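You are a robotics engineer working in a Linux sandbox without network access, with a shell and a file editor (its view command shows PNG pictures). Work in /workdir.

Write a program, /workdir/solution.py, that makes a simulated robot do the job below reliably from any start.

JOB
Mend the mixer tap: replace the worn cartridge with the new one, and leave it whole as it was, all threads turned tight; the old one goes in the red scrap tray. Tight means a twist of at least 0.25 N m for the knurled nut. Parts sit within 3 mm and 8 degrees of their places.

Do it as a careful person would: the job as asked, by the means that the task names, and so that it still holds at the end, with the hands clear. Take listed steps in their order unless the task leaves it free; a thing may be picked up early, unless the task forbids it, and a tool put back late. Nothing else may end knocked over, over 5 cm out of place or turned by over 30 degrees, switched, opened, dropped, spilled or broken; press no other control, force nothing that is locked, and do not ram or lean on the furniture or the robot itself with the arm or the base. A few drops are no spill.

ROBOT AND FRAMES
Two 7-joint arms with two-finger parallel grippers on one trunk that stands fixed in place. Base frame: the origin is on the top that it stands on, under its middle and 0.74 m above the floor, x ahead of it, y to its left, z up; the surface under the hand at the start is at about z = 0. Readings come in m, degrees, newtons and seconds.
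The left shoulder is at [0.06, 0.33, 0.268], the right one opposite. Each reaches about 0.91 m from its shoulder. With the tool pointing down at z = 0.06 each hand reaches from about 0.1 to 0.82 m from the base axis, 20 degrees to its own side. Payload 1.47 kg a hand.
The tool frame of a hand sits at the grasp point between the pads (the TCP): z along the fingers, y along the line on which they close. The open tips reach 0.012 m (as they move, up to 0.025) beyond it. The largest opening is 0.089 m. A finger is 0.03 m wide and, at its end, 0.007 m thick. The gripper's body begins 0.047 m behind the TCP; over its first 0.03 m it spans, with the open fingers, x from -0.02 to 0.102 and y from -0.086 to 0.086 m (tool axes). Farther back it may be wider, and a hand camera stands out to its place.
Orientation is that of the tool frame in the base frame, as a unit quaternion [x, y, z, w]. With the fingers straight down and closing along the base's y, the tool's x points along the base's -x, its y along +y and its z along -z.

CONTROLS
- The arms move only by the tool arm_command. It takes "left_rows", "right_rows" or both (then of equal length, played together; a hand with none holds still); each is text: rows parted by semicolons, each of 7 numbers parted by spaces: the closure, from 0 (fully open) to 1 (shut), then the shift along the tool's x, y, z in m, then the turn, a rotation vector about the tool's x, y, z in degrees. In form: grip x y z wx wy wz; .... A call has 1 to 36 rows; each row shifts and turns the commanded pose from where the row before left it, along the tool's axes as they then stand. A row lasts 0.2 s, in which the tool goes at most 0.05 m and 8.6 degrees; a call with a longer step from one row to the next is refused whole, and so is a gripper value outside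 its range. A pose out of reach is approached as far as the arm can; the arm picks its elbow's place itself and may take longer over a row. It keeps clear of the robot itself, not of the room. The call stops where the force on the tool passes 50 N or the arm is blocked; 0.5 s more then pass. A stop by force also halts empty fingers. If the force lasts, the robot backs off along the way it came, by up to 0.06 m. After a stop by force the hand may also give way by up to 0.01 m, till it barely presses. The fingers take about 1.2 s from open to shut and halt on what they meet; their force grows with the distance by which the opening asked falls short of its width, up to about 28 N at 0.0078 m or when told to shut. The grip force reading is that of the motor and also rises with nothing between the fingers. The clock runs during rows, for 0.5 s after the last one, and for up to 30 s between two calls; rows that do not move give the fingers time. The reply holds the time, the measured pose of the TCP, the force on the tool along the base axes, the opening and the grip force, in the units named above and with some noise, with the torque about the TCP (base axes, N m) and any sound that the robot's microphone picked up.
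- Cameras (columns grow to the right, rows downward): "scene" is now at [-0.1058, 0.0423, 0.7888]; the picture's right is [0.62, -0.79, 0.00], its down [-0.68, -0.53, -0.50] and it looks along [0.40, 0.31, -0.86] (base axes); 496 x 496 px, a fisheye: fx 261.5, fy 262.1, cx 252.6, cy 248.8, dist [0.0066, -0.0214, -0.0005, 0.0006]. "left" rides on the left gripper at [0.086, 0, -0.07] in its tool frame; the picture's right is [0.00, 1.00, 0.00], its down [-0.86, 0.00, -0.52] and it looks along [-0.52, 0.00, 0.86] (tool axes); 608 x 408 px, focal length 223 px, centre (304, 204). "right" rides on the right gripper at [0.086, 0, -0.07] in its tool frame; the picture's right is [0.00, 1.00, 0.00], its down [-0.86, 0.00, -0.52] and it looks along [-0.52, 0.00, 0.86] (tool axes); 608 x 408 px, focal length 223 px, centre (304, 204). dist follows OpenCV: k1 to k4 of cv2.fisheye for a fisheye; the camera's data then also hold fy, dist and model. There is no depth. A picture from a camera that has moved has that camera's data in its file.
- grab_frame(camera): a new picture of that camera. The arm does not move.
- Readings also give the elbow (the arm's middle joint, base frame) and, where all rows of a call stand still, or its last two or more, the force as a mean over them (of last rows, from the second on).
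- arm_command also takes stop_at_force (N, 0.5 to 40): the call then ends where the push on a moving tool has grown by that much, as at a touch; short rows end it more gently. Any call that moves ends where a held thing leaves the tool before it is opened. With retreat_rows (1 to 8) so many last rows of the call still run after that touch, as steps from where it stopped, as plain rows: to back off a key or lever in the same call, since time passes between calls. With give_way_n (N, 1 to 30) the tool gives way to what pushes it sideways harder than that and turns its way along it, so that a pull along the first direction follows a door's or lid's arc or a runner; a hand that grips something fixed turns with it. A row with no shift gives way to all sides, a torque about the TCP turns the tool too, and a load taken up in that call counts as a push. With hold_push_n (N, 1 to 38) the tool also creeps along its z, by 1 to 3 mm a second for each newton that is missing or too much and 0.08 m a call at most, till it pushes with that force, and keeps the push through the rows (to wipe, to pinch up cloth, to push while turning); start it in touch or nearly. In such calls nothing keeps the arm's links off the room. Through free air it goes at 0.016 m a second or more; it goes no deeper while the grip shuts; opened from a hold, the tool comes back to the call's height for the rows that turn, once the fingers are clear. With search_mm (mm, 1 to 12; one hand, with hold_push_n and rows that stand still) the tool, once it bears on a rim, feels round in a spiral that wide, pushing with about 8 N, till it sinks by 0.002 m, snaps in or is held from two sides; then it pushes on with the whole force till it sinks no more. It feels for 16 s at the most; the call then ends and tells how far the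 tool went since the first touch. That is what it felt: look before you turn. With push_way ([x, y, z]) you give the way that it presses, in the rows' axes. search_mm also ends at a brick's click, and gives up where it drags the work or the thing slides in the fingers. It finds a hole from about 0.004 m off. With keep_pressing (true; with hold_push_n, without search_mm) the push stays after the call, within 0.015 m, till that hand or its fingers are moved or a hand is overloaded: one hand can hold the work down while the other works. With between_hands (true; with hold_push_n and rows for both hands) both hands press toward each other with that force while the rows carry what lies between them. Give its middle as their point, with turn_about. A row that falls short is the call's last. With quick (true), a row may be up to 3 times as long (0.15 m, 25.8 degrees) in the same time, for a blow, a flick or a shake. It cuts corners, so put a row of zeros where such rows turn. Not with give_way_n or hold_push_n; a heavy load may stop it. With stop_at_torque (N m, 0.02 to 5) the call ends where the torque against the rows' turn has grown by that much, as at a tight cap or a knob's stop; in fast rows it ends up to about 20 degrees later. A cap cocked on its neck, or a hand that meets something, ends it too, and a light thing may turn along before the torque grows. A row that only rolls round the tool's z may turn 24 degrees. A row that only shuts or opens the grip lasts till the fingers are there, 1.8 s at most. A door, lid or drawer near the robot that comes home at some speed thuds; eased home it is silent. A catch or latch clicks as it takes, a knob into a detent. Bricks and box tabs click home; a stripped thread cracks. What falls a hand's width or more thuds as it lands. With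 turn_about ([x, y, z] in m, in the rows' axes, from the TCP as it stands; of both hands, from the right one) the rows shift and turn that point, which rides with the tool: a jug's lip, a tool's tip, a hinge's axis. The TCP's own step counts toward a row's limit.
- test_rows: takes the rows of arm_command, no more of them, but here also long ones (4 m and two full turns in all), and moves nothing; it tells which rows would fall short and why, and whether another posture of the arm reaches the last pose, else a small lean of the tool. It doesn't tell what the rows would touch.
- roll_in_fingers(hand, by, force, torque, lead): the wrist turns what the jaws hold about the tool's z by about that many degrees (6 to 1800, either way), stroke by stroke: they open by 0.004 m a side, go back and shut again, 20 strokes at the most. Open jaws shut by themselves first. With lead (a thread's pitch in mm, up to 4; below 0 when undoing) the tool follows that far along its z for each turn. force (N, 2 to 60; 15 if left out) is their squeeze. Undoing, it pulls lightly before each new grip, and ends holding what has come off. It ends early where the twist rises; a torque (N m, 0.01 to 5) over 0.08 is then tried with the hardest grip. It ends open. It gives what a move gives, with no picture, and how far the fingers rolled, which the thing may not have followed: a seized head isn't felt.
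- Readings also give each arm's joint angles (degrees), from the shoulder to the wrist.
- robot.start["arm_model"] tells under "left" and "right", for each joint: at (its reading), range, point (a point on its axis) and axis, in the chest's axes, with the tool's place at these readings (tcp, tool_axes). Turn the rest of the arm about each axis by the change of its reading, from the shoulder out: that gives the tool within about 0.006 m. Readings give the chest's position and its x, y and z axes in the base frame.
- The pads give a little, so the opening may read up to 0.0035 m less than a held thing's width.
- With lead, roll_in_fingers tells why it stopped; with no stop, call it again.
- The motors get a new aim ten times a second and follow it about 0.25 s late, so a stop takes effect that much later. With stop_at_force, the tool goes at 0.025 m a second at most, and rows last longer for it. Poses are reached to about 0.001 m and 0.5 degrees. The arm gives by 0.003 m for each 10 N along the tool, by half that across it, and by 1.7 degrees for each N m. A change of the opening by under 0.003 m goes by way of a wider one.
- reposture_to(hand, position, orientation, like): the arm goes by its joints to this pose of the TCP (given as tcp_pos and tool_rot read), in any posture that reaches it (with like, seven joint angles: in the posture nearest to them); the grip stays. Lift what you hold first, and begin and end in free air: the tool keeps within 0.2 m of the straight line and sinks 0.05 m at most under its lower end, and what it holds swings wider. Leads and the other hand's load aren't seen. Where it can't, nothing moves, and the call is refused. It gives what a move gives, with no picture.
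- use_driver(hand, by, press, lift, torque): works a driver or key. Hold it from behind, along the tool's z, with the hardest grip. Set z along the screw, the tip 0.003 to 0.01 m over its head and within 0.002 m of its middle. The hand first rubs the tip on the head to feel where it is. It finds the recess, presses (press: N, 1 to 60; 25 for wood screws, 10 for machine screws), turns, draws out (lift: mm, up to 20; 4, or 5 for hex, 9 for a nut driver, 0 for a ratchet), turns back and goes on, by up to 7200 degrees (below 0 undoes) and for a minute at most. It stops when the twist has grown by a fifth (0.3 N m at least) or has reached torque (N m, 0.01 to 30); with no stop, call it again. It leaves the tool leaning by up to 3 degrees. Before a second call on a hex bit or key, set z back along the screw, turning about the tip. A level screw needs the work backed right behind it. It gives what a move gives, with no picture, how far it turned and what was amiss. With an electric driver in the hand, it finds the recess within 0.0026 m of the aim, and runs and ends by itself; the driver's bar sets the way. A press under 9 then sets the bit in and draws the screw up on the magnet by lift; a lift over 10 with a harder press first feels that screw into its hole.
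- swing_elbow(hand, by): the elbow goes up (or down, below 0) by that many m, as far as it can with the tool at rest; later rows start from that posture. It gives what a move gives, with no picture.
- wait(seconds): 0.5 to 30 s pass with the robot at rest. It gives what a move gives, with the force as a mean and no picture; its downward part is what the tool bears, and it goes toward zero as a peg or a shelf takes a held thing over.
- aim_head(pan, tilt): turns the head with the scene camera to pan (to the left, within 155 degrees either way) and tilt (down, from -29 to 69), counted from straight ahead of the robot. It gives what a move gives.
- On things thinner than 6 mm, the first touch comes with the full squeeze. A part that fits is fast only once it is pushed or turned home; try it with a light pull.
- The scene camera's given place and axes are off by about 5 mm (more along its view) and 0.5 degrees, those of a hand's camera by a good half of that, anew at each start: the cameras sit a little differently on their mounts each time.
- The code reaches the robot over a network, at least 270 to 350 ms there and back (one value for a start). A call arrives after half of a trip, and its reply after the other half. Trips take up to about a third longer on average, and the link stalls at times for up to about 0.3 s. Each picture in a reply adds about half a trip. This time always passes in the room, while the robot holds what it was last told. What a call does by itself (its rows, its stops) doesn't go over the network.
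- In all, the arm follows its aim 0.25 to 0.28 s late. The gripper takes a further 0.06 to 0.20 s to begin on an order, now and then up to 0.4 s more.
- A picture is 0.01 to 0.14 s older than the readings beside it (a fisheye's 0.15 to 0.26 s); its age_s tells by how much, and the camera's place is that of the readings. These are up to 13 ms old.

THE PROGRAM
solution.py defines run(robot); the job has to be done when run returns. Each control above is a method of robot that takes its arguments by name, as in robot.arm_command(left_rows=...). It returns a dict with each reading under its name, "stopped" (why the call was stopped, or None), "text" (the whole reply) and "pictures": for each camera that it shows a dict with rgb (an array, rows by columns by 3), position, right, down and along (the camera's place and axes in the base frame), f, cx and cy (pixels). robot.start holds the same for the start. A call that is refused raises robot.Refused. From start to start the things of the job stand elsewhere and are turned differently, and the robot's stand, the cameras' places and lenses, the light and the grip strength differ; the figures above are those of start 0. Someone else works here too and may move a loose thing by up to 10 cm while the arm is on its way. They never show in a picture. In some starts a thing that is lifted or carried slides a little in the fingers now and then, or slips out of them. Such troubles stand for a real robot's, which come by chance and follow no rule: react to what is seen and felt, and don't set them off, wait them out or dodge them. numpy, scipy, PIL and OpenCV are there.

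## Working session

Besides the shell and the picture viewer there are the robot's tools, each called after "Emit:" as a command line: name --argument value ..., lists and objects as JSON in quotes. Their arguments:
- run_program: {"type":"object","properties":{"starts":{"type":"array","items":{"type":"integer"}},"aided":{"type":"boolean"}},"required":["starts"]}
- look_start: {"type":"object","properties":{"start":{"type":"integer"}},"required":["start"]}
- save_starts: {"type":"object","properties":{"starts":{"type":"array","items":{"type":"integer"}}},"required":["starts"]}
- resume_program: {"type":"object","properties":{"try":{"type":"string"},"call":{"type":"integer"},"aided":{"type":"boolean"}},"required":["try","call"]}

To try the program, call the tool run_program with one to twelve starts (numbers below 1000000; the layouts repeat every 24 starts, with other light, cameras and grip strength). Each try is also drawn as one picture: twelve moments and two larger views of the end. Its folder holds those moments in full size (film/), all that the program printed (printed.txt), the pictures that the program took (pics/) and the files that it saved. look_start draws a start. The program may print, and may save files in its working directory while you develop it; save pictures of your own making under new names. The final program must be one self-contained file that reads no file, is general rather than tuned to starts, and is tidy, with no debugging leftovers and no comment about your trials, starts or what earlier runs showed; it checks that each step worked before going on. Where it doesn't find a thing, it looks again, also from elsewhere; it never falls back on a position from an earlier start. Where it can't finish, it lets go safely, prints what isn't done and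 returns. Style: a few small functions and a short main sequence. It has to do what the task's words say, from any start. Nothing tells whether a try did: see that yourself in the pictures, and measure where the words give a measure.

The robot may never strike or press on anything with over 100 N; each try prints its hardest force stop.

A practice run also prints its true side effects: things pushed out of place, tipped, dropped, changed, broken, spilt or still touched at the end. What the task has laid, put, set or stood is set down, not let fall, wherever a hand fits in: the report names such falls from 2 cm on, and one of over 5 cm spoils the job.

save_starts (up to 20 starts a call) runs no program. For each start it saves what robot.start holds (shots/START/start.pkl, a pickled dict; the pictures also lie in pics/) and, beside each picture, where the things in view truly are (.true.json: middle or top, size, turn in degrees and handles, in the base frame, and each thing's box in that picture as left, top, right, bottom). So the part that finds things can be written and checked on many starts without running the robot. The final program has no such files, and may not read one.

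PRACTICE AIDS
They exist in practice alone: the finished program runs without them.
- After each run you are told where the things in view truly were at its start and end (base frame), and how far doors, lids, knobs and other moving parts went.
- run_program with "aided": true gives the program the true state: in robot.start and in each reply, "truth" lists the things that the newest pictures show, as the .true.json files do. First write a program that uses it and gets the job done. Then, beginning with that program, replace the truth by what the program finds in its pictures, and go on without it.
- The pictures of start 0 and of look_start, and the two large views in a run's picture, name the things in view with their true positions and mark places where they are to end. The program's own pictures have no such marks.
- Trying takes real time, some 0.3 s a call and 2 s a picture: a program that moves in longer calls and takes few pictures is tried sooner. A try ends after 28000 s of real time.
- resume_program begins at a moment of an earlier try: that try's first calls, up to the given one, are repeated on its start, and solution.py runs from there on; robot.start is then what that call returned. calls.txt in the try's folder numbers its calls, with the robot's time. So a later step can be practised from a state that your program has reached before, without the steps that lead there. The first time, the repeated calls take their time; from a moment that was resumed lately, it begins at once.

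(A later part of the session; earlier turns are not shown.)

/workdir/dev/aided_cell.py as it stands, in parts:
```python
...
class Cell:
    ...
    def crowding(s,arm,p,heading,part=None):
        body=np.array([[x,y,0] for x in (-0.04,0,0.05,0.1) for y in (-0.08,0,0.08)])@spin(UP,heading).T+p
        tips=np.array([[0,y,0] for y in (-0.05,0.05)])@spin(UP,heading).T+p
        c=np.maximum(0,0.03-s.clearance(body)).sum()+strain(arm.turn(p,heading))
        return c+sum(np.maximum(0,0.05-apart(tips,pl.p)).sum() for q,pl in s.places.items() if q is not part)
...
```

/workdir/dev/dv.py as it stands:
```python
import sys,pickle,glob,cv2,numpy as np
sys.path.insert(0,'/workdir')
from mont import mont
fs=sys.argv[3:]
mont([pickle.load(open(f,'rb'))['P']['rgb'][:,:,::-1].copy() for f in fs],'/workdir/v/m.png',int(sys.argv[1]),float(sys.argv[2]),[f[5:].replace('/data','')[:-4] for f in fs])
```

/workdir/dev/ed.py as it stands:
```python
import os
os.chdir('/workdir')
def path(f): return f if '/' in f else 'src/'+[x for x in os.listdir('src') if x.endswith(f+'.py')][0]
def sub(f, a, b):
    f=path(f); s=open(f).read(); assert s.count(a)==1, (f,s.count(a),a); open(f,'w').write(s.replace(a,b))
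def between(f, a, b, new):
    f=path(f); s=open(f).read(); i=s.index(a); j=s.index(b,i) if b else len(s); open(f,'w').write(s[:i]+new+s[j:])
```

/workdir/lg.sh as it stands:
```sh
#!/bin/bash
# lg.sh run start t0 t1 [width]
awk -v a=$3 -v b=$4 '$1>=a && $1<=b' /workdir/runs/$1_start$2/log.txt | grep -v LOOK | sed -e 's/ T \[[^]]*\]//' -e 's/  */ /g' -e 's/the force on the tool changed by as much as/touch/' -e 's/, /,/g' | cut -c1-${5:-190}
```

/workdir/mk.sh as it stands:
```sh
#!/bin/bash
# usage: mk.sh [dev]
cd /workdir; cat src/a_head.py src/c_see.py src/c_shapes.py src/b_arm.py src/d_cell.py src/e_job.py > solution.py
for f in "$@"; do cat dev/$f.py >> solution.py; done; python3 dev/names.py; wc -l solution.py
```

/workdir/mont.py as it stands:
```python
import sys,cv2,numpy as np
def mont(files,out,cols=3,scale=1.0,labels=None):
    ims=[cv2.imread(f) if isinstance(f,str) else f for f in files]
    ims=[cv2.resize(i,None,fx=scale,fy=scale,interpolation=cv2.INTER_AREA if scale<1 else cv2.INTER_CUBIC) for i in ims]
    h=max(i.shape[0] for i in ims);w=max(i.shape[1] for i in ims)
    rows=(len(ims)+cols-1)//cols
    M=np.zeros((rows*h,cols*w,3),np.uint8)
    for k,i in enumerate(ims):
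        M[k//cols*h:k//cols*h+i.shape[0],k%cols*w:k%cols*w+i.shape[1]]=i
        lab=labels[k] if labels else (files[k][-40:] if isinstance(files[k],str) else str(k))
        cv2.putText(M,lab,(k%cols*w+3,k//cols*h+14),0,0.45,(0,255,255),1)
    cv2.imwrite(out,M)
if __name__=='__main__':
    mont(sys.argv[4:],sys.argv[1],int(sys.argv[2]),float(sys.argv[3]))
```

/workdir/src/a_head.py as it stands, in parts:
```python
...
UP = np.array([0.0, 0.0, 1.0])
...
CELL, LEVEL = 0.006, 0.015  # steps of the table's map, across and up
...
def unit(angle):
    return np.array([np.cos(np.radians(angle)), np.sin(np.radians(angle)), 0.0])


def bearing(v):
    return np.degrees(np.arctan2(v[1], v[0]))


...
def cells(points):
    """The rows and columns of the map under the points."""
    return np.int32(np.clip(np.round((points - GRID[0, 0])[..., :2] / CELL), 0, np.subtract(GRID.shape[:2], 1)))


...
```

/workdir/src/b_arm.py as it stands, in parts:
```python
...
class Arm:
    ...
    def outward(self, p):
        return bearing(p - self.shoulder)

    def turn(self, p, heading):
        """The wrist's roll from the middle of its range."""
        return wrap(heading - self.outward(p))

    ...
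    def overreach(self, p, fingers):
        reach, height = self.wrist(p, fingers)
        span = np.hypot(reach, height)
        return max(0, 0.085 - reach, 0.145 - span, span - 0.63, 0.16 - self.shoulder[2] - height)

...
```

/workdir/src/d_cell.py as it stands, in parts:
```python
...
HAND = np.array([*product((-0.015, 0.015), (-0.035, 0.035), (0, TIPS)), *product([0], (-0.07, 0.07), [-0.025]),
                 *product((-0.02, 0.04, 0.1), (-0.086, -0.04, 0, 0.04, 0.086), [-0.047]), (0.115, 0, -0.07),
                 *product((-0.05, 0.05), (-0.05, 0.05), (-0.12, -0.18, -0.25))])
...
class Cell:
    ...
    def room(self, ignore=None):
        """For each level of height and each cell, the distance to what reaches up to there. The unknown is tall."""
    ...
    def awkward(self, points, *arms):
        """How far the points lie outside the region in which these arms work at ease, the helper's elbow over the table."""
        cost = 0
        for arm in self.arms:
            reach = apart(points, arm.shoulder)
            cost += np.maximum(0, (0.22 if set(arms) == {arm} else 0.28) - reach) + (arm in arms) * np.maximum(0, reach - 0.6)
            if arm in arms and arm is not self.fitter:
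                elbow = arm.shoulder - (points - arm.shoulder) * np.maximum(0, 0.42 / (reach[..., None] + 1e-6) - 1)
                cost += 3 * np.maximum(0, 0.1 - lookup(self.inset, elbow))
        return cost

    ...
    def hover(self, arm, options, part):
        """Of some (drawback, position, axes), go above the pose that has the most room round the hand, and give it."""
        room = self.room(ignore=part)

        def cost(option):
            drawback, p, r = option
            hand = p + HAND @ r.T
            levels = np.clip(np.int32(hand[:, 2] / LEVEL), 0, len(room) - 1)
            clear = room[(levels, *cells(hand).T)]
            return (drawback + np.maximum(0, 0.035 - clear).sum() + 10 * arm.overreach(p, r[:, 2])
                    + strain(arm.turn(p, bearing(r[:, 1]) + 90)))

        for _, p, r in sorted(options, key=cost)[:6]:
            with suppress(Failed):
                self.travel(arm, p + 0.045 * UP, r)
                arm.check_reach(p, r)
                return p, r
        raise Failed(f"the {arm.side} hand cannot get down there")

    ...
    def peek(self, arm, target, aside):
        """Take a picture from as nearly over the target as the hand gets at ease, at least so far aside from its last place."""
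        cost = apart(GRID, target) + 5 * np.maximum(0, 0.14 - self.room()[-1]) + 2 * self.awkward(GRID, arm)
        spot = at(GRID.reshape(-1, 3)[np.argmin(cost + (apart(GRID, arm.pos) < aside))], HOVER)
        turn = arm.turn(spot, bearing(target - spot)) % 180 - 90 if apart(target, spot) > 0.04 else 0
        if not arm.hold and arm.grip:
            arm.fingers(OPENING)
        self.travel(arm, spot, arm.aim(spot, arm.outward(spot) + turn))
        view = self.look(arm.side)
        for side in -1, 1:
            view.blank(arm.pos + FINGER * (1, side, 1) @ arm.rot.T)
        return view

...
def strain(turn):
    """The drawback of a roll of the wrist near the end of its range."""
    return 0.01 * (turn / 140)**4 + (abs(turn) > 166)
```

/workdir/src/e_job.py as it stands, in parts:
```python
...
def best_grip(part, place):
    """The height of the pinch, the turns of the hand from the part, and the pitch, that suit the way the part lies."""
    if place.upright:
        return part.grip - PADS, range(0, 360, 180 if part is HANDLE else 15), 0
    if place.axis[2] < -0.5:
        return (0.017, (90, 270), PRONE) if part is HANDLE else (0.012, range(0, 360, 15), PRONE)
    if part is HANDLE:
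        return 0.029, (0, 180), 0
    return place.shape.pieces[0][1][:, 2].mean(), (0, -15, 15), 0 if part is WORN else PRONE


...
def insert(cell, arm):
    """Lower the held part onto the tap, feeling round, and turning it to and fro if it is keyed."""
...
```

```bash
cd /workdir; ./lg.sh 025 12 143 173 150; echo; ./lg.sh 025 12 201 226 150; echo; ./lg.sh 025 12 470 496 150; echo;  ./lg.sh 025 0 134 390 130 | grep -v "move\|fingers"; python3 dev/dv.py 3 0.9 runs/025_start12/data/{015,016,034}_*.pkl runs/025_start0/data/01[1-3]_*.pkl
```

```text
 143.8 move r [0.3213,0.03,0.063] h 188.3 lean 25.1 F [0.5,0.8,-1.3] w 0.036 J [ 52 7 3 142 -58 22 -78] 
 143.8 HELD handle in tool [11.9 0.2 46.3] centre [-0.2 31.5 28.8] yaw err -173.6 tilt 175 tilt (65,0)
 146.8 move r [0.3208,0.0293,0.2305] h 188.3 lean 0.1 F [-0.4,-0.3,-0.2] w 0.036 J [ 48 -4 5 121 0 63 -134] 
 148.9 reposture_to r [0.2534,0.0731,0.2299] h 200.7 lean 0.1 F [-0.2,0.5,-1.2] w 0.036 J [ 53 -4 10 121 0 63 -137] 
 157.2 move r [0.254,0.0751,0.0745] h 201.0 lean 64.8 F [0.5,0.2,-1.0] w 0.036 J [ 43 55 9 72 22 109 -152] 
 160.6 feel r [0.2521,0.0734,0.0271] h 201.0 lean 64.8 F [0.3,0.1,-1.2] w 0.0356 J [ 42 60 9 71 20 105 -154] stopped in row 11 (right hand): touch
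 162.1 fingers r [0.2522,0.0734,0.0275] h 201.0 lean 64.8 F [-0.1,-0.25,-0.14] w 0.0516 J [ 42 60 9 71 20 105 -154] 
 163.7 move r [0.2859,0.0876,0.0452] h 201.0 lean 64.7 F [0.0,0.4,0.1] w 0.0516 J [ 42 67 10 56 19 114 -151] 
 166.8 move r [0.2881,0.0868,0.2295] h 201.0 lean 0.5 F [-0.3,1.5,0.0] w 0.0516 J [ 50 1 10 115 0 64 -139] 
 168.6 fingers r [0.2882,0.0868,0.2294] h 201.0 lean 0.5 F [0.05,-0.06,0.04] w 0.0886 J [ 50 1 10 115 0 64 -139] 
 172.3 reposture_to r [0.2382,0.0678,0.2304] h 66.0 lean 0.0 F [-0.7,0.1,-0.3] w 0.0886 J [ 59 -6 5 123 0 62 0] 
 172.3 SEARCH handle score 0.29 shape 2 at [0.2333 0.0656 0. ] err [6. 1.4] yaw 2.6 tilt 90
 172.3 PICK handle right

 201.5 move r [0.2333,0.0651,0.077] h 109.0 lean 0.2 F [0.6,0.2,-1.0] w 0.0247 J [ 64 7 1 136 0 37 -42] 
 201.5 HELD handle in tool [ 1.9 -4.5 57. ] centre [33.3 -4.6 32.9] yaw err 0.1 tilt 90 tilt (0,np.float64(55.0))
 204.5 move r [0.2337,0.0641,0.2299] h 109.0 lean 0.1 F [0.7,-0.4,-0.6] w 0.0247 J [ 62 -7 3 124 0 62 -43] 
 205.6 reposture_to r [0.2522,0.0736,0.2303] h 110.8 lean 0.0 F [0.3,-0.2,-0.7] w 0.0247 J [ 62 -4 2 121 0 62 -46] 
 213.1 move r [0.2511,0.0728,0.0761] h 111.4 lean 54.8 F [0.5,-0.4,-1.3] w 0.0247 J [ 49 45 1 84 23 99 -66] 
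 216.3 feel r [0.2522,0.072,0.0368] h 111.2 lean 54.9 F [0.3,-0.3,1.4] w 0.0247 J [ 49 49 1 83 23 96 -68] stopped in row 10 (right hand): touch
 217.7 fingers r [0.2519,0.072,0.0372] h 111.2 lean 54.9 F [-0.4,-0.35,1.24] w 0.0399 J [ 49 49 1 83 23 96 -68] 
 219.4 move r [0.2826,0.0843,0.0596] h 111.2 lean 54.9 F [-0.3,-0.5,0.1] w 0.0404 J [ 47 53 2 73 22 103 -66] 
 222.0 move r [0.2821,0.0837,0.2293] h 111.2 lean 0.4 F [-0.3,0.8,-0.9] w 0.0404 J [ 60 0 1 116 0 63 -49] 
 224.0 fingers r [0.2821,0.0836,0.2298] h 111.1 lean 0.3 F [0.1,0.14,-0.16] w 0.0888 J [ 60 0 1 116 0 63 -49] 
 226.0 reposture_to r [0.2377,0.0679,0.2305] h 65.9 lean 0.3 F [-0.9,0.0,0.1] w 0.0888 J [ 60 -6 5 123 0 62 0] 
 226.0 SEARCH handle score 0.41 shape 0 at [0.2454 0.0704 0. ] err [ 1.2 -1.1] yaw -1.1
 226.0 PICK handle right

 470.9 reposture_to r [0.2376,0.0682,0.23] h 66.0 lean 0.2 F [0.0,-0.3,0.5] w 0.0887 J [ 59 -6 6 123 0 62 0] 
 470.9 SEARCH handle score 0.31 shape 0 at [0.2448 0.0701 0. ] err [ 1.2 -1. ] yaw 0.0
 470.9 PICK handle right
 475.2 fingers r [0.2375,0.0682,0.23] h 66.1 lean 0.3 F [0.05,-0.28,-0.07] w 0.0708 J [ 59 -6 5 123 0 62 0] 
 477.0 reposture_to r [0.2448,0.07,0.2297] h 100.0 lean 0.2 F [0.2,0.2,0.3] w 0.0708 J [ 60 -5 4 122 0 62 -35] 
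 484.6 move r [0.2449,0.0706,0.0713] h 99.8 lean 0.2 F [0.8,-0.2,-1.1] w 0.0708 J [ 59 9 5 134 -1 36 -33] 
 484.6 MOVED handle [0.2448 0.0701 0. ] [0.3032 0.0632 0. ]
 484.6 FIT score 0.02 shape 0 at [0.2519 0.0763 0. ] err [-51.3 13.1] yaw 86.8
 484.6 FIT score 0.01 shape 1 at [0.2307 0.0786 0. ] err [-72.5 15.4] yaw 82.4
 484.6 FIT score 0.03 shape 2 at [0.2645 0.0732 0. ] err [-38.7 10. ] yaw 11.1
 484.6 FIT score 0.02 shape 3 at [0.2613 0.0616 0. ] err [-41.9 -1.6] yaw -92.0
 484.6 PRINT right handle: the handle is not where it was
 490.5 fingers r [0.245,0.0707,0.0712] h 99.8 lean 0.3 F [-0.09,0.11,0.09] w 0.0868 J [ 59 9 5 133 -1 36 -33] 
 492.8 move r [0.2453,0.0685,0.2309] h 99.8 lean 0.2 F [0.4,-1.1,0.2] w 0.0868 J [ 57 -5 7 122 0 62 -35] 
 494.0 fingers r [0.2452,0.0685,0.2305] h 99.8 lean 0.1 F [-0.09,-0.06,-0.24] w 0.0868 J [ 57 -5 7 122 0 62 -35] 
 495.7 reposture_to r [0.2439,0.0679,0.2301] h 65.2 lean 0.2 F [0.8,-0.5,0.8] w 0.0868 J [ 55 -5 9 123 1 62 0] 
 495.7 MOVED handle [0.2448 0.0701 0. ] [0.3032 0.0632 0. ]
 495.7 SEARCH handle score 0.46 shape 0 at [0.3043 0.0622 0. ] err [ 1.1 -1. ] yaw 0.2

 134.1 reposture_to l [0.2979,0.038,0.2296] h -50.8 lean 0.2 F [-0.6,-0.2,0.0] w 0.089 J [ 48 -17 2 134 0 63 0] 
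 134.1 SEARCH handle score 0.11 shape 1 at [0.4898 0.0548 0. ] err [ 385.9 -207.2] yaw -1.9 tilt 90
 152.2 reposture_to l [0.2681,0.2538,0.2299] h -20.1 lean 0.2 F [0.9,-0.3,0.6] w 0.089 J [ 19 -53 0 157 0 76 0] 
 152.2 SEARCH handle score 0.14 shape 0 at [0.1105 0.2615 0. ] err [ 6.6 -0.5] yaw -119.4 tilt 90
 168.2 reposture_to l [0.4351,0.2482,0.2304] h -12.3 lean 0.1 F [0.4,-0.1,1.2] w 0.089 J [ 12 -16 0 133 0 62 0] 
 168.2 SEARCH handle score 0.16 shape 1 at [ 0.3843 -0.0727 0. ] err [ 280.4 -334.7] yaw 55.2 tilt 90
 190.2 reposture_to l [0.2206,-0.099,0.3501] h -35.6 lean 0.1 F [-0.6,-0.1,-0.3] w 0.089 J [ 65 -4 4 101 0 82 33] 
 193.4 SEARCH handle score 0.14 shape 1 at [ 0.3734 -0.0851 0. ] err [ 269.5 -347.1] yaw 63.7 tilt 90
 210.9 reposture_to l [0.2077,-0.0881,0.2302] h -69.1 lean 0.1 F [-0.2,0.5,0.2] w 0.089 J [ 64 -4 5 122 0 63 1] 
 210.9 SEARCH handle score 0.15 shape 1 at [ 0.4721 -0.1135 0. ] err [ 368.2 -375.5] yaw -36.3 tilt 90
 231.2 reposture_to l [0.6397,0.2533,0.3502] h -7.2 lean 0.3 F [1.0,0.4,-0.8] w 0.089 J [ 7 24 0 64 0 91 0] 
 233.7 SEARCH handle score 0.14 shape 1 at [0.6575 0.0837 0. ] err [ 553.6 -178.4] yaw 76.8 tilt 90
 249.4 reposture_to l [0.449,0.2366,0.3502] h -13.2 lean 0.3 F [-0.3,0.4,0.4] w 0.089 J [ 10 -15 2 112 0 82 0] 
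 253.3 reposture_to l [0.1767,0.3025,1.1278] h -13.3 lean 174.9 F [-1.3,0.7,0.4] w 0.089 J [ 10 -8 1 49 0 -35 1] 
 256.8 reposture_to r [0.3219,-0.0279,0.3502] h 48.9 lean 0.2 F [-0.1,-0.2,-0.4] w 0.0887 J [ 47 -15 1 112 0 82 0] 
 258.7 reposture_to r [0.5388,0.0378,0.2299] h 53.4 lean 0.4 F [0.3,0.0,-0.1] w 0.0887 J [ 36 26 0 80 0 72 -15] 
 258.7 SEARCH handle score 0.14 shape 2 at [ 0.7601 -0.1894 0. ] err [ 656.2 -451.4] yaw 95.6 tilt 90
 274.8 reposture_to r [0.3155,-0.3704,0.3497] h -8.9 lean 0.3 F [-0.7,-0.7,-0.1] w 0.0887 J [ -8 -42 0 132 0 89 0] 
 277.3 SEARCH handle score 0.17 shape 1 at [ 0.0847 -0.2862 0. ] err [ -19.2 -548.2] yaw -11.6 tilt 90
 291.6 reposture_to r [0.5149,-0.406,0.2295] h -9.4 lean 0.1 F [1.1,0.4,0.3] w 0.0887 J [ -8 -1 -1 118 0 63 0] 
 291.6 SEARCH handle score 0.17 shape 1 at [ 0.3643 -0.2565 0. ] err [ 260.4 -518.5] yaw 164.6 tilt 90
 307.0 reposture_to r [0.3231,-0.0284,0.3503] h 49.1 lean 0.2 F [0.4,0.5,0.3] w 0.0887 J [ 46 -14 1 112 0 82 0] 
 311.9 reposture_to r [0.1393,-0.2392,1.1284] h 49.1 lean 175.1 F [0.6,0.0,0.1] w 0.0887 J [ 49 -8 0 48 0 -35 0] 
 315.2 reposture_to l [0.4485,0.2371,0.3497] h -13.6 lean 0.3 F [0.5,-0.6,0.3] w 0.089 J [ 12 -15 1 112 0 82 0] 
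 318.1 reposture_to l [0.6161,0.1038,0.2303] h 66.5 lean 0.1 F [-0.1,0.3,0.6] w 0.089 J [24 25 -2 82 1 72 88] 
 318.1 SEARCH handle score 0.14 shape 1 at [0.6507 0.0783 0. ] err [ 546.8 -183.8] yaw 82.8 tilt 90
 337.5 reposture_to l [0.4488,0.2369,0.3503] h -13.4 lean 0.3 F [-0.3,-0.2,-0.3] w 0.089 J [ 16 -15 -2 112 0 82 0] 
 341.0 reposture_to l [0.1763,0.302,1.1283] h -13.3 lean 175.0 F [-0.2,0.1,1.0] w 0.089 J [ 10 -8 1 49 0 -35 1] 
 344.6 reposture_to r [0.3225,-0.0281,0.3497] h 48.8 lean 0.3 F [1.4,-0.3,0.2] w 0.0887 J [ 48 -15 0 112 0 82 0] 
 348.5 reposture_to r [-0.2774,-0.3218,0.3503] h 178.6 lean 0.2 F [0.6,-0.5,-0.1] w 0.0887 J [170 -27 6 122 2 84 -2] 
 351.0 SEARCH handle score 0.12 shape 2 at [-0.0146 -0.3101 0. ] err [-118.5 -572.1] yaw -166.9 tilt 90
 368.8 reposture_to r [0.3227,-0.0277,0.3502] h 49.0 lean 0.4 F [0.2,-0.5,-0.4] w 0.0887 J [ 47 -14 1 112 0 82 0] 
 372.3 reposture_to r [0.1383,-0.2402,1.1284] h 49.0 lean 174.9 F [-0.4,0.4,0.6] w 0.0887 J [ 49 -8 0 49 0 -35 0] 
 376.3 reposture_to r [0.3225,-0.028,0.3494] h 49.3 lean 0.2 F [0.4,0.4,0.1] w 0.0887 J [ 48 -15 0 112 0 82 0] 
 379.1 reposture_to r [0.6542,-0.4133,0.3489] h 267.9 lean 1.1 F [0.0,14.9,-0.8] w 0.0887 J [-7 28 0 58 -1 93 84] 
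 386.2 reposture_to r [0.5442,0.0384,0.3501] h 60.7 lean 0.2 F [-0.6,0.9,0.2] w 0.0887 J [ 36 31 1 53 0 94 -23] 
 388.7 SEARCH handle score 0.15 shape 2 at [ 0.7596 -0.1885 0. ] err [ 655.7 -450.5] yaw 95.2 tilt 90
 388.7 PRINT spill handle: the handle is nowhere to be seen
```

View /workdir/v/m.png

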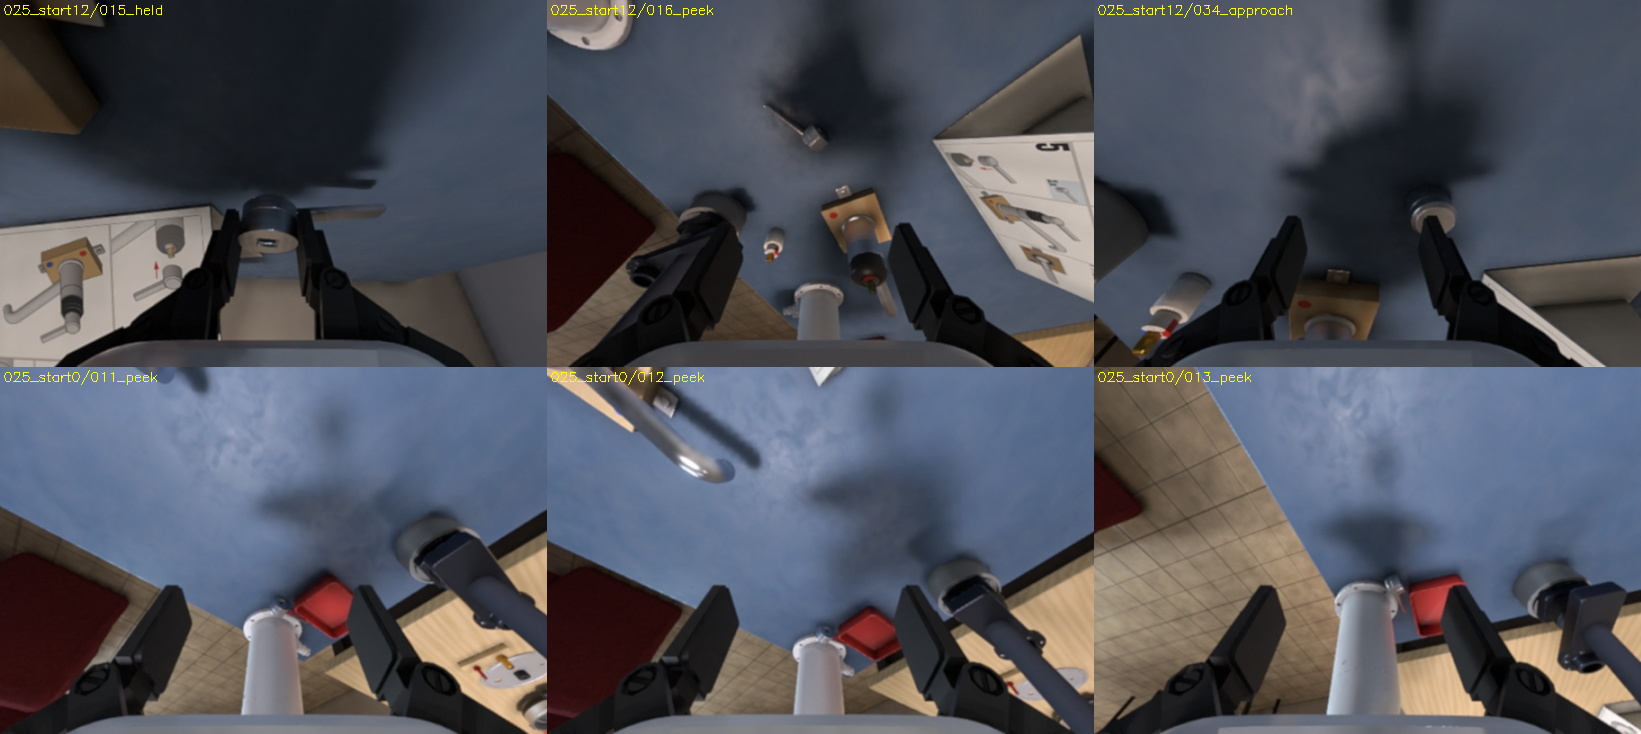

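```bash
cd /workdir; python3 - <<'E'
import sys; sys.path.insert(0,'dev')
from ed import *
sub('job','return 0.029, (0, 180), 0','return 0.025, (0, 180), 0')
sub('cell','5 * np.maximum(0, 0.14 - self.room()[-1])','20 * np.maximum(0, 0.145 - self.room()[-1])')
sub('cell','''            if arm in arms and arm is not self.fitter:''','''            cost += (arm in arms) * np.maximum(0, arm.shoulder[0] - 0.1 - points[..., 0])
            if arm in arms and arm is not self.fitter:''')
between('cell','''        def cost(option):''','''        for _, p, r in sorted''','''        def crowding(points, margin):
            levels = np.clip(np.int32(points[:, 2] / LEVEL), 0, len(room) - 1)
            return np.maximum(0, margin - room[(levels, *cells(points).T)]).sum()

        def cost(option):
            drawback, p, r = option
            wrist = p - 0.25 * r[:, 2] - 0.06 * UP
            forearm = np.linspace(wrist, wrist - 0.12 * unit(arm.outward(wrist)), 3)
            return (drawback + crowding(p + HAND @ r.T, 0.035) + (wrist[2] < 0.2) * crowding(forearm, 0.13)
                    + 10 * arm.overreach(p, r[:, 2]) + strain(arm.turn(p, bearing(r[:, 1]) + 90)))

''')
E
./mk.sh hook
```

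```text
unused: ['b_survey_search']
1089 solution.py
```

Emit:
run_program --starts '[24,28,30,32,34,35,41,44]' --aided true

```text
start 24: the program ran to its end; ended at 749 s after 353 calls; force stops 0; side effects: none; picture: runs/026_start24/film.png
truly, at the start (base frame, m): new cartridge middle [0.764, 0.199, 0.035], turned -131.0 degrees; tap handle middle [0.548, 0.065, 0.15], turned 180.0 degrees; trim dome middle [0.58, 0.065, 0.117], turned 180.0 degrees; scrap top [0.02, 0.195, 0.004], turned 176.0 degrees; leaflet middle [0.548, -0.216, 0.133], turned 162.0 degrees
truly, at the end (base frame, m): tap handle middle [0.548, 0.064, 0.15], turned -178.0 degrees; trim dome middle [0.58, 0.065, 0.117], turned 166.0 degrees; worn cartridge middle [0.023, 0.204, 0.039], turned -163.0 degrees; scrap top [0.02, 0.195, 0.004], turned 176.0 degrees
['tap err [ 0.2 -1.3] -0.1', '748:The tap is mended.'] cpu 51 t 748

start 28: the program ran to its end; ended at 779 s after 345 calls; force stops 0; side effects: none; picture: runs/026_start28/film.png
truly, at the start (base frame, m): new cartridge middle [0.307, -0.24, 0.035], turned -2.0 degrees; tap handle middle [0.165, -0.148, 0.15], turned 90.0 degrees; trim dome middle [0.165, -0.18, 0.117], turned 90.0 degrees; scrap top [0.295, 0.38, 0.004], turned 86.0 degrees
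truly, at the end (base frame, m): tap handle middle [0.164, -0.148, 0.15], turned 91.0 degrees; trim dome middle [0.165, -0.18, 0.117], turned 67.0 degrees; worn cartridge middle [0.297, 0.377, 0.039], turned 157.0 degrees; scrap top [0.295, 0.38, 0.004], turned 86.0 degrees
['tap err [-1.  -0.1] 0.1', '778:The tap is mended.'] cpu 62 t 778

start 30: the program ran to its end; ended at 780 s after 360 calls; force stops 0; side effects: none; picture: runs/026_start30/film.png
truly, at the start (base frame, m): new cartridge middle [0.335, -0.205, 0.035], turned -132.0 degrees; tap handle middle [0.165, -0.148, 0.15], turned 90.0 degrees; trim dome middle [0.165, -0.18, 0.117], turned 90.0 degrees; scrap top [0.295, 0.38, 0.004], turned 86.0 degrees
truly, at the end (base frame, m): tap handle middle [0.165, -0.148, 0.15], turned 89.0 degrees; knurled nut middle [0.165, -0.18, 0.113], turned 74.0 degrees; trim dome middle [0.165, -0.18, 0.117], turned 88.0 degrees; worn cartridge middle [0.294, 0.379, 0.039], turned -78.0 degrees; scrap top [0.295, 0.38, 0.004], turned 86.0 degrees
['tap err [-1.1 -0.5] 0.1', '780:The tap is mended.'] cpu 57 t 780

start 32: the program ran to its end; ended at 753 s after 353 calls; force stops 0; side effects: none; picture: runs/026_start32/film.png
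truly, at the start (base frame, m): new cartridge middle [0.17, 0.006, 0.035], turned -15.0 degrees; tap handle middle [0.274, -0.224, 0.15], turned -45.0 degrees; trim dome middle [0.251, -0.202, 0.117], turned -45.0 degrees; scrap top [0.555, -0.69, 0.004], turned -49.0 degrees; leaflet middle [0.425, 0.023, 0.133], turned -40.0 degrees; red scrap tray middle [0.555, -0.69, 0.015], turned -49.0 degrees
truly, at the end (base frame, m): new cartridge middle [0.251, -0.202, 0.114], turned -46.0 degrees; tap handle middle [0.274, -0.224, 0.15], turned -46.0 degrees; trim dome middle [0.251, -0.202, 0.117], turned -153.0 degrees; worn cartridge middle [0.554, -0.689, 0.039], turned -66.0 degrees; scrap top [0.555, -0.69, 0.004], turned -49.0 degrees
['tap err [0.7 0.6] -0.3', '753:The tap is mended.'] cpu 51 t 753

start 34: the program ran to its end; ended at 814 s after 369 calls; force stops 0; side effects: none; picture: runs/026_start34/film.png
truly, at the start (base frame, m): new cartridge middle [0.118, -0.082, 0.035], turned 143.0 degrees; tap handle middle [0.115, 0.102, 0.15], turned 90.0 degrees; trim dome middle [0.115, 0.07, 0.117], turned 90.0 degrees; scrap top [0.245, 0.63, 0.004], turned 86.0 degrees; red scrap tray middle [0.245, 0.63, 0.015], turned 86.0 degrees
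truly, at the end (base frame, m): tap handle middle [0.114, 0.103, 0.15], turned 92.0 degrees; trim dome middle [0.115, 0.07, 0.117], turned -7.0 degrees
['tap err [0.2 0.8] -0.1', '466:fit new cartridge: the new cartridge is not where it was', '813:The tap is mended.'] cpu 72 t 813

start 35: the program ran to its end; ended at 658 s after 312 calls; force stops 0; side effects: none; picture: runs/026_start35/film.png
truly, at the start (base frame, m): new cartridge middle [0.126, 0.066, 0.035], turned 99.0 degrees; tap handle middle [0.235, -0.152, 0.15], turned -90.0 degrees; trim dome middle [0.235, -0.12, 0.117], turned -90.0 degrees; scrap top [0.105, -0.68, 0.004], turned -94.0 degrees; leaflet middle [0.535, -0.245, 0.133], turned -78.0 degrees
truly, at the end (base frame, m): tap handle middle [0.252, 0.038, 0.017], turned -116.0 degrees; knurled nut middle [0.235, -0.12, 0.113], turned 115.0 degrees; trim dome middle [0.354, 0.057, 0.027], turned -173.0 degrees; worn cartridge middle [0.104, -0.68, 0.039], turned -118.0 degrees; scrap top [0.105, -0.68, 0.004], turned -94.0 degrees; leaflet middle [0.535, -0.245, 0.133], turned -78.0 degrees
['tap err [0.2 0.7] -0.0', '153:remove trim dome: the trim dome slipped from the fingers', '641:fit trim dome: the right hand did not get through: out of reach', '644:fit trim dome: the right hand did not get through: out of reach', '647:fit trim dome: the right hand did not get through: out of reach', '649:fit trim dome: the right hand did not get through: out of reach', '651:fit trim dome: the right hand did not get through: out of reach', '653:fit trim dome: the right hand did not get through: out of reach', '655:fit trim dome: the right hand did not get through: out of reach', '658:fit trim dome: the right hand did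 not get through: out of reach', 'ABORT'] cpu 45 t 658

start 41: the program ran to its end; ended at 680 s after 325 calls; force stops 0; side effects: none; picture: runs/026_start41/film.png
truly, at the start (base frame, m): new cartridge middle [0.317, 0.132, 0.035], turned 178.0 degrees; tap handle middle [0.165, 0.152, 0.15], turned 90.0 degrees; trim dome middle [0.165, 0.12, 0.117], turned 90.0 degrees; scrap top [0.295, 0.68, 0.004], turned 86.0 degrees; red scrap tray middle [0.295, 0.68, 0.015], turned 86.0 degrees
truly, at the end (base frame, m): tap handle middle [0.165, 0.152, 0.15], turned 90.0 degrees; trim dome middle [0.165, 0.12, 0.117], turned -48.0 degrees
['tap err [-1.4  0.8] -0.1', '680:The tap is mended.'] cpu 46 t 680

start 44: the program ran to its end; ended at 875 s after 431 calls; force stops 0; side effects: none; picture: runs/026_start44/film.png
truly, at the start (base frame, m): new cartridge middle [0.311, 0.219, 0.035], turned 67.0 degrees; tap handle middle [0.185, -0.002, 0.15], turned -90.0 degrees; trim dome middle [0.185, 0.03, 0.117], turned -90.0 degrees; leaflet middle [0.533, 0.043, 0.133], turned -109.0 degrees
truly, at the end (base frame, m): tap handle middle [0.185, -0.002, 0.15], turned -89.0 degrees; trim dome middle [0.185, 0.03, 0.117], turned -124.0 degrees; worn cartridge middle [0.045, -0.53, 0.039], turned -108.0 degrees; scrap top [0.055, -0.53, 0.004], turned -94.0 degrees
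['tap err [1.  0.3] 0.3', '291:remove knurled nut: the knurled nut slipped from the fingers', '323:remove knurled nut: the fingers did not get the knurled nut', '358:remove knurled nut: the knurled nut slipped from the fingers', '515 REFUSED', '874:The tap is mended.'] cpu 50 t 874
```

```bash
cd /workdir; ./lg.sh 026 35 605 646 165; echo; ./lg.sh 026 44 278 372 165 | grep -v "FIT"; grep REFUSED runs/026_start44/log.txt | cut -c1-300
```

```text
 609.8 move r [0.3623,0.1057,0.0745] h 59.9 lean 24.9 F [0.0,-0.2,-0.3] w 0.0887 J [55 42 1 80 -2 82 -2] 
 609.8 FIT score 0.19 shape 0 at [0.353 0.0913 0. ] err [-4. -5.7] yaw -37.0 tilt 180
 609.8 FIT score 0.08 shape 1 at [0.3725 0.127 0. ] err [15.5 30. ] yaw 79.9 tilt 180
 609.8 FIT score 0.18 shape 2 at [0.3583 0.0986 0. ] err [1.3 1.6] yaw -37.0 tilt 180
 614.4 feel r [0.3628,0.1068,0.0287] h 59.9 lean 24.9 F [0.0,0.0,0.0] w 0.0887 J [55 46 1 81 -2 77 -2] 
 615.8 move r [0.3629,0.1048,0.0299] h 60.4 lean 24.7 F [-0.1,0.2,0.0] w 0.0887 J [54 45 1 82 -2 76 -3] 
 617.3 move r [0.3615,0.1044,0.0283] h 59.9 lean 25.4 F [-0.4,-0.3,0.5] w 0.0887 J [55 46 1 81 -2 77 -2] 
 619.7 fingers r [0.3616,0.1044,0.0283] h 59.9 lean 25.4 F [-0.16,0.06,0.17] w 0.054 J [55 46 1 81 -2 77 -2] 
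 621.8 move r [0.362,0.1045,0.0596] h 59.9 lean 25.4 F [-1.1,-0.5,-0.6] w 0.054 J [54 43 1 80 -2 80 -2] 
 621.8 HELD trim dome in tool [ 4.6 0.3 29.5] centre [-1.4 0.3 16.8] yaw err -37.0 tilt 180 tilt (65,0)
 624.8 move r [0.3645,0.1049,0.2275] h 60.0 lean 0.3 F [-1.1,0.1,0.0] w 0.054 J [ 51 11 3 102 0 66 -4] 
 628.6 reposture_to r [0.3559,0.0724,0.2297] h -82.5 lean 0.0 F [0.1,0.4,-0.7] w 0.054 J [ 57 5 -3 109 0 64 135] 
 636.1 move r [0.356,0.0723,0.0747] h -82.9 lean 65.1 F [0.0,0.2,-0.7] w 0.054 J [ 70 70 -5 45 -26 121 147] 
 639.4 feel r [0.3559,0.0711,0.0351] h -83.1 lean 65.0 F [-0.8,-1.1,1.2] w 0.054 J [ 70 75 -5 42 -25 119 149] stopped in row 10 (right hand): touch
 640.9 fingers r [0.3559,0.0712,0.035] h -83.1 lean 65.0 F [0.17,0.11,0.1] w 0.0698 J [ 70 75 -5 43 -25 119 149] 
 641.9 move r [0.3542,0.085,0.0418] h -83.0 lean 64.7 F [-0.2,-0.2,-0.5] w 0.0698 J [ 70 85 -7 23 -26 127 144] 
 641.9 PRINT fit trim dome: the right hand did not get through: out of reach
 643.4 fingers r [0.354,0.0844,0.0415] h -83.0 lean 64.9 F [-0.08,-0.1,0.18] w 0.086 J [ 70 85 -7 23 -26 127 144] 
 644.4 move r [0.354,0.0844,0.0415] h -83.0 lean 64.9 F [0.4,-0.4,0.2] w 0.086 J [ 70 85 -7 23 -26 127 144] 
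 644.4 PRINT fit trim dome: the right hand did not get through: out of reach
 646.0 fingers r [0.3535,0.0848,0.0418] h -83.0 lean 64.9 F [-0.31,-0.04,-0.19] w 0.0888 J [ 70 86 -7 22 -26 128 144] 

 279.0 roll l [0.1856,0.03,0.1381] h 172.9 lean 0.2 F [0.8,-0.5,-0.2] w 0.0597 J [ 85 -21 -18 153 -9 47 -112] 
 280.4 move l [0.1866,0.0298,0.1326] h 172.9 lean 0.3 F [-0.1,0.6,0.1] w 0.0597 J [ 85 -20 -18 153 -8 46 -112] 
 281.9 move l [0.1857,0.0309,0.1326] h 172.9 lean 0.3 F [0.0,0.5,0.3] w 0.0597 J [ 85 -21 -18 153 -9 46 -112] 
 284.0 fingers l [0.1859,0.0304,0.1328] h 172.9 lean 0.2 F [-0.03,-0.39,0.16] w 0.047 J [ 85 -21 -18 153 -9 46 -112] 
 287.3 roll l [0.1848,0.0298,0.1367] h 52.9 lean 0.5 F [-3.9,-3.8,0.8] w 0.047 J [ 46 -22 21 153 11 47 111] 
 288.7 nudge l [0.1855,0.0308,0.1389] h 53.0 lean 0.3 F [-1.99,-2.44,-0.74] w 0.047 J [ 46 -22 21 153 11 48 111] 
 291.1 move l [0.1859,0.0321,0.1895] h 52.8 lean 0.3 F [-0.1,-0.3,0.3] w 0.0 J [ 47 -28 18 148 10 58 111] stopped in row 8 (left hand): the held thing left the tool;
 291.1 PRINT remove knurled nut: the knurled nut slipped from the fingers
 292.6 fingers l [0.1858,0.0321,0.1895] h 52.8 lean 0.3 F [0.05,-0.02,-0.11] w 0.016 J [ 47 -28 18 148 10 58 111] 
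 294.2 move l [0.1863,0.0337,0.2306] h 52.8 lean 0.3 F [0.3,0.6,0.4] w 0.016 J [ 46 -31 17 143 9 66 110] 
 295.6 fingers l [0.1861,0.0336,0.2304] h 52.8 lean 0.3 F [-0.09,0.27,-0.2] w 0.0321 J [ 46 -31 17 143 9 66 110] 
 299.0 reposture_to l [0.1857,0.0306,0.2298] h -81.8 lean 0.2 F [1.1,0.1,0.8] w 0.0321 J [ 68 -28 -1 143 0 65 -13] 
 301.5 move l [0.1858,0.03,0.1971] h -81.7 lean 0.2 F [0.4,-0.1,0.5] w 0.0321 J [ 68 -26 -1 147 0 59 -13] 
 304.2 feel l [0.1865,0.0301,0.1617] h -81.7 lean 0.2 F [-1.2,-0.2,0.9] w 0.0321 J [ 68 -23 0 151 0 52 -14] stopped in row 10 (left hand): touch 
 305.9 move l [0.1874,0.0309,0.2318] h -81.7 lean 0.3 F [-0.5,0.0,-0.3] w 0.0321 J [ 67 -28 0 143 0 65 -14] 
 305.9 PRESS knurled nut proud 16.2
 305.9 TRUE {'name': 'knurled nut','centre': [0.185,0.033,0.126],'size': [0.048,0.048,0.016],'yaw': 162.0,'tilt': 22,'foot_top_z': [0.107,0.144]}
 305.9 PICK knurled nut left
 308.2 fingers l [0.1873,0.0309,0.2314] h -81.7 lean 0.3 F [-0.04,0.05,0.07] w 0.0832 J [ 67 -28 0 143 0 65 -14] 
 310.4 reposture_to l [0.1858,0.0307,0.23] h -21.6 lean 0.3 F [-0.2,0.3,-0.7] w 0.0832 J [ 65 -28 1 143 1 65 44] 
 313.2 move l [0.1865,0.0289,0.1908] h -22.3 lean 0.3 F [-0.7,0.4,0.5] w 0.0832 J [ 64 -26 2 148 1 57 44] 
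 314.9 move l [0.1857,0.0309,0.1911] h -21.7 lean 0.3 F [0.3,0.3,-0.8] w 0.0832 J [ 64 -26 2 148 1 58 44] 
 317.9 feel l [0.1852,0.0312,0.1472] h -21.7 lean 0.3 F [0.1,0.5,0.8] w 0.0832 J [ 64 -22 3 152 1 49 44] 
 319.3 move l [0.1873,0.0283,0.1448] h -21.7 lean 0.3 F [0.4,-0.1,0.1] w 0.0832 J [ 64 -21 3 152 1 48 44] 
 320.7 move l [0.186,0.0305,0.1462] h -22.3 lean 0.3 F [-1.0,-0.5,0.0] w 0.0832 J [ 64 -22 3 153 1 48 44] 
 323.0 fingers l [0.1852,0.0297,0.1504] h -22.1 lean 1.0 F [-1.32,1.81,5.6] w 0.041 J [ 64 -22 3 152 0 49 45] 
 323.0 PRINT remove knurled nut: the fingers did not get the knurled nut
 325.5 fingers l [0.1845,0.0289,0.1507] h -22.1 lean 1.8 F [-0.61,-1.22,0.76] w 0.0567 J [ 63 -21 4 152 0 50 46] 
 327.6 move l [0.1869,0.0324,0.2245] h -22.1 lean 1.8 F [0.9,0.3,0.2] w 0.0567 J [ 63 -29 2 145 3 63 41] 
 329.1 fingers l [0.1869,0.0323,0.2245] h -22.1 lean 1.8 F [0.2,0.19,0.13] w 0.0319 J [ 63 -29 2 145 3 63 41] 
 331.3 reposture_to l [0.1853,0.03,0.2297] h -81.9 lean 0.2 F [0.0,0.1,0.9] w 0.0319 J [ 68 -28 -1 143 0 65 -14] 
 333.7 move l [0.1862,0.0306,0.1974] h -81.7 lean 0.2 F [0.4,-0.4,-0.7] w 0.0319 J [ 68 -26 0 147 0 59 -14] 
 336.5 feel l [0.1868,0.0297,0.1618] h -81.7 lean 0.2 F [0.5,-0.6,0.6] w 0.0319 J [ 67 -23 0 151 0 52 -14] stopped in row 10 (left hand): touch 
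 338.1 move l [0.1865,0.0321,0.2313] h -81.7 lean 0.3 F [0.2,0.1,-0.2] w 0.0319 J [ 67 -29 0 143 0 65 -14] 
 338.1 PRESS knurled nut proud 16.3
 338.1 TRUE {'name': 'knurled nut','centre': [0.185,0.033,0.126],'size': [0.048,0.048,0.016],'yaw': 159.0,'tilt': 20,'foot_top_z': [0.108,0.144]}
 338.1 PICK knurled nut left
 340.4 fingers l [0.1867,0.0321,0.2312] h -81.7 lean 0.3 F [0.04,0.03,0.12] w 0.0823 J [ 67 -29 0 143 0 65 -14] 
 342.7 reposture_to l [0.1858,0.0305,0.2297] h -21.6 lean 0.2 F [-0.1,0.1,-0.3] w 0.0823 J [ 64 -28 2 143 1 65 44] 
 345.4 move l [0.1866,0.0312,0.1908] h -22.3 lean 0.3 F [0.5,-0.2,0.1] w 0.0823 J [ 64 -26 2 148 1 57 43] 
 347.1 move l [0.1864,0.0296,0.191] h -21.8 lean 0.4 F [-0.1,0.2,-0.3] w 0.0829 J [ 64 -25 3 148 1 58 44] 
 348.5 move l [0.1856,0.0304,0.1907] h -21.8 lean 0.3 F [0.4,-0.5,0.6] w 0.0825 J [ 64 -26 2 148 1 57 44] 
 351.5 feel l [0.1852,0.0303,0.1472] h -21.8 lean 0.3 F [0.3,0.6,-0.4] w 0.0827 J [ 63 -22 3 152 2 49 43] 
 352.9 move l [0.1866,0.0303,0.1461] h -21.8 lean 0.3 F [-0.3,-0.6,0.7] w 0.0826 J [ 63 -21 3 152 1 48 43] 
 355.2 fingers l [0.187,0.032,0.1467] h -21.7 lean 0.3 F [1.66,2.96,1.29] w 0.0497 J [ 63 -22 3 152 1 49 44] 
 357.2 nudge l [0.1856,0.0281,0.1526] h -21.4 lean 0.9 F [-0.88,0.16,3.58] w 0.0379 J [ 63 -22 4 151 1 50 45] 
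 358.8 move l [0.1877,0.0298,0.1735] h -21.7 lean 0.2 F [-0.1,-0.4,5.5] w 0.0003 J [ 63 -24 3 150 2 54 43] stopped in row 4 (left hand): the held thing left the tool
 358.8 PRINT remove knurled nut: the knurled nut slipped from the fingers
 360.6 fingers l [0.1876,0.0302,0.1733] h -21.7 lean 0.2 F [0.2,0.09,0.38] w 0.016 J [ 63 -24 3 150 2 54 43] 
 362.2 move l [0.1878,0.0305,0.2271] h -21.7 lean 0.2 F [-0.1,-0.2,-0.1] w 0.016 J [ 62 -28 4 143 2 64 43] 
 363.6 fingers l [0.1871,0.0312,0.227] h -21.7 lean 0.2 F [0.0,-0.16,0.02] w 0.032 J [ 62 -28 4 144 2 64 43] 
 365.8 reposture_to l [0.1863,0.0303,0.2302] h -81.8 lean 0.2 F [-0.2,0.3,0.7] w 0.032 J [ 68 -28 -1 143 0 65 -14] 
 368.2 move l [0.1863,0.0308,0.1973] h -81.7 lean 0.1 F [0.0,0.1,0.4] w 0.032 J [ 68 -26 0 147 0 59 -14] 
 371.0 feel l [0.1861,0.0294,0.1617] h -81.8 lean 0.1 F [-0.3,0.8,0.5] w 0.032 J [ 67 -23 0 151 0 52 -14] stopped in row 10 (left hand): touch 
 515.8 REFUSED reposture_to it found no way there; nothing moved {'hand': 'left', 'position': [0.3776118655342488, 0.08684839529245492, 0.35], 'orientation': [0.9471086695399905, -0.3209130226123413, 0.0, 0.0], 'like': [37.43629920658829, -14.954431018503945, 0.0, 
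```

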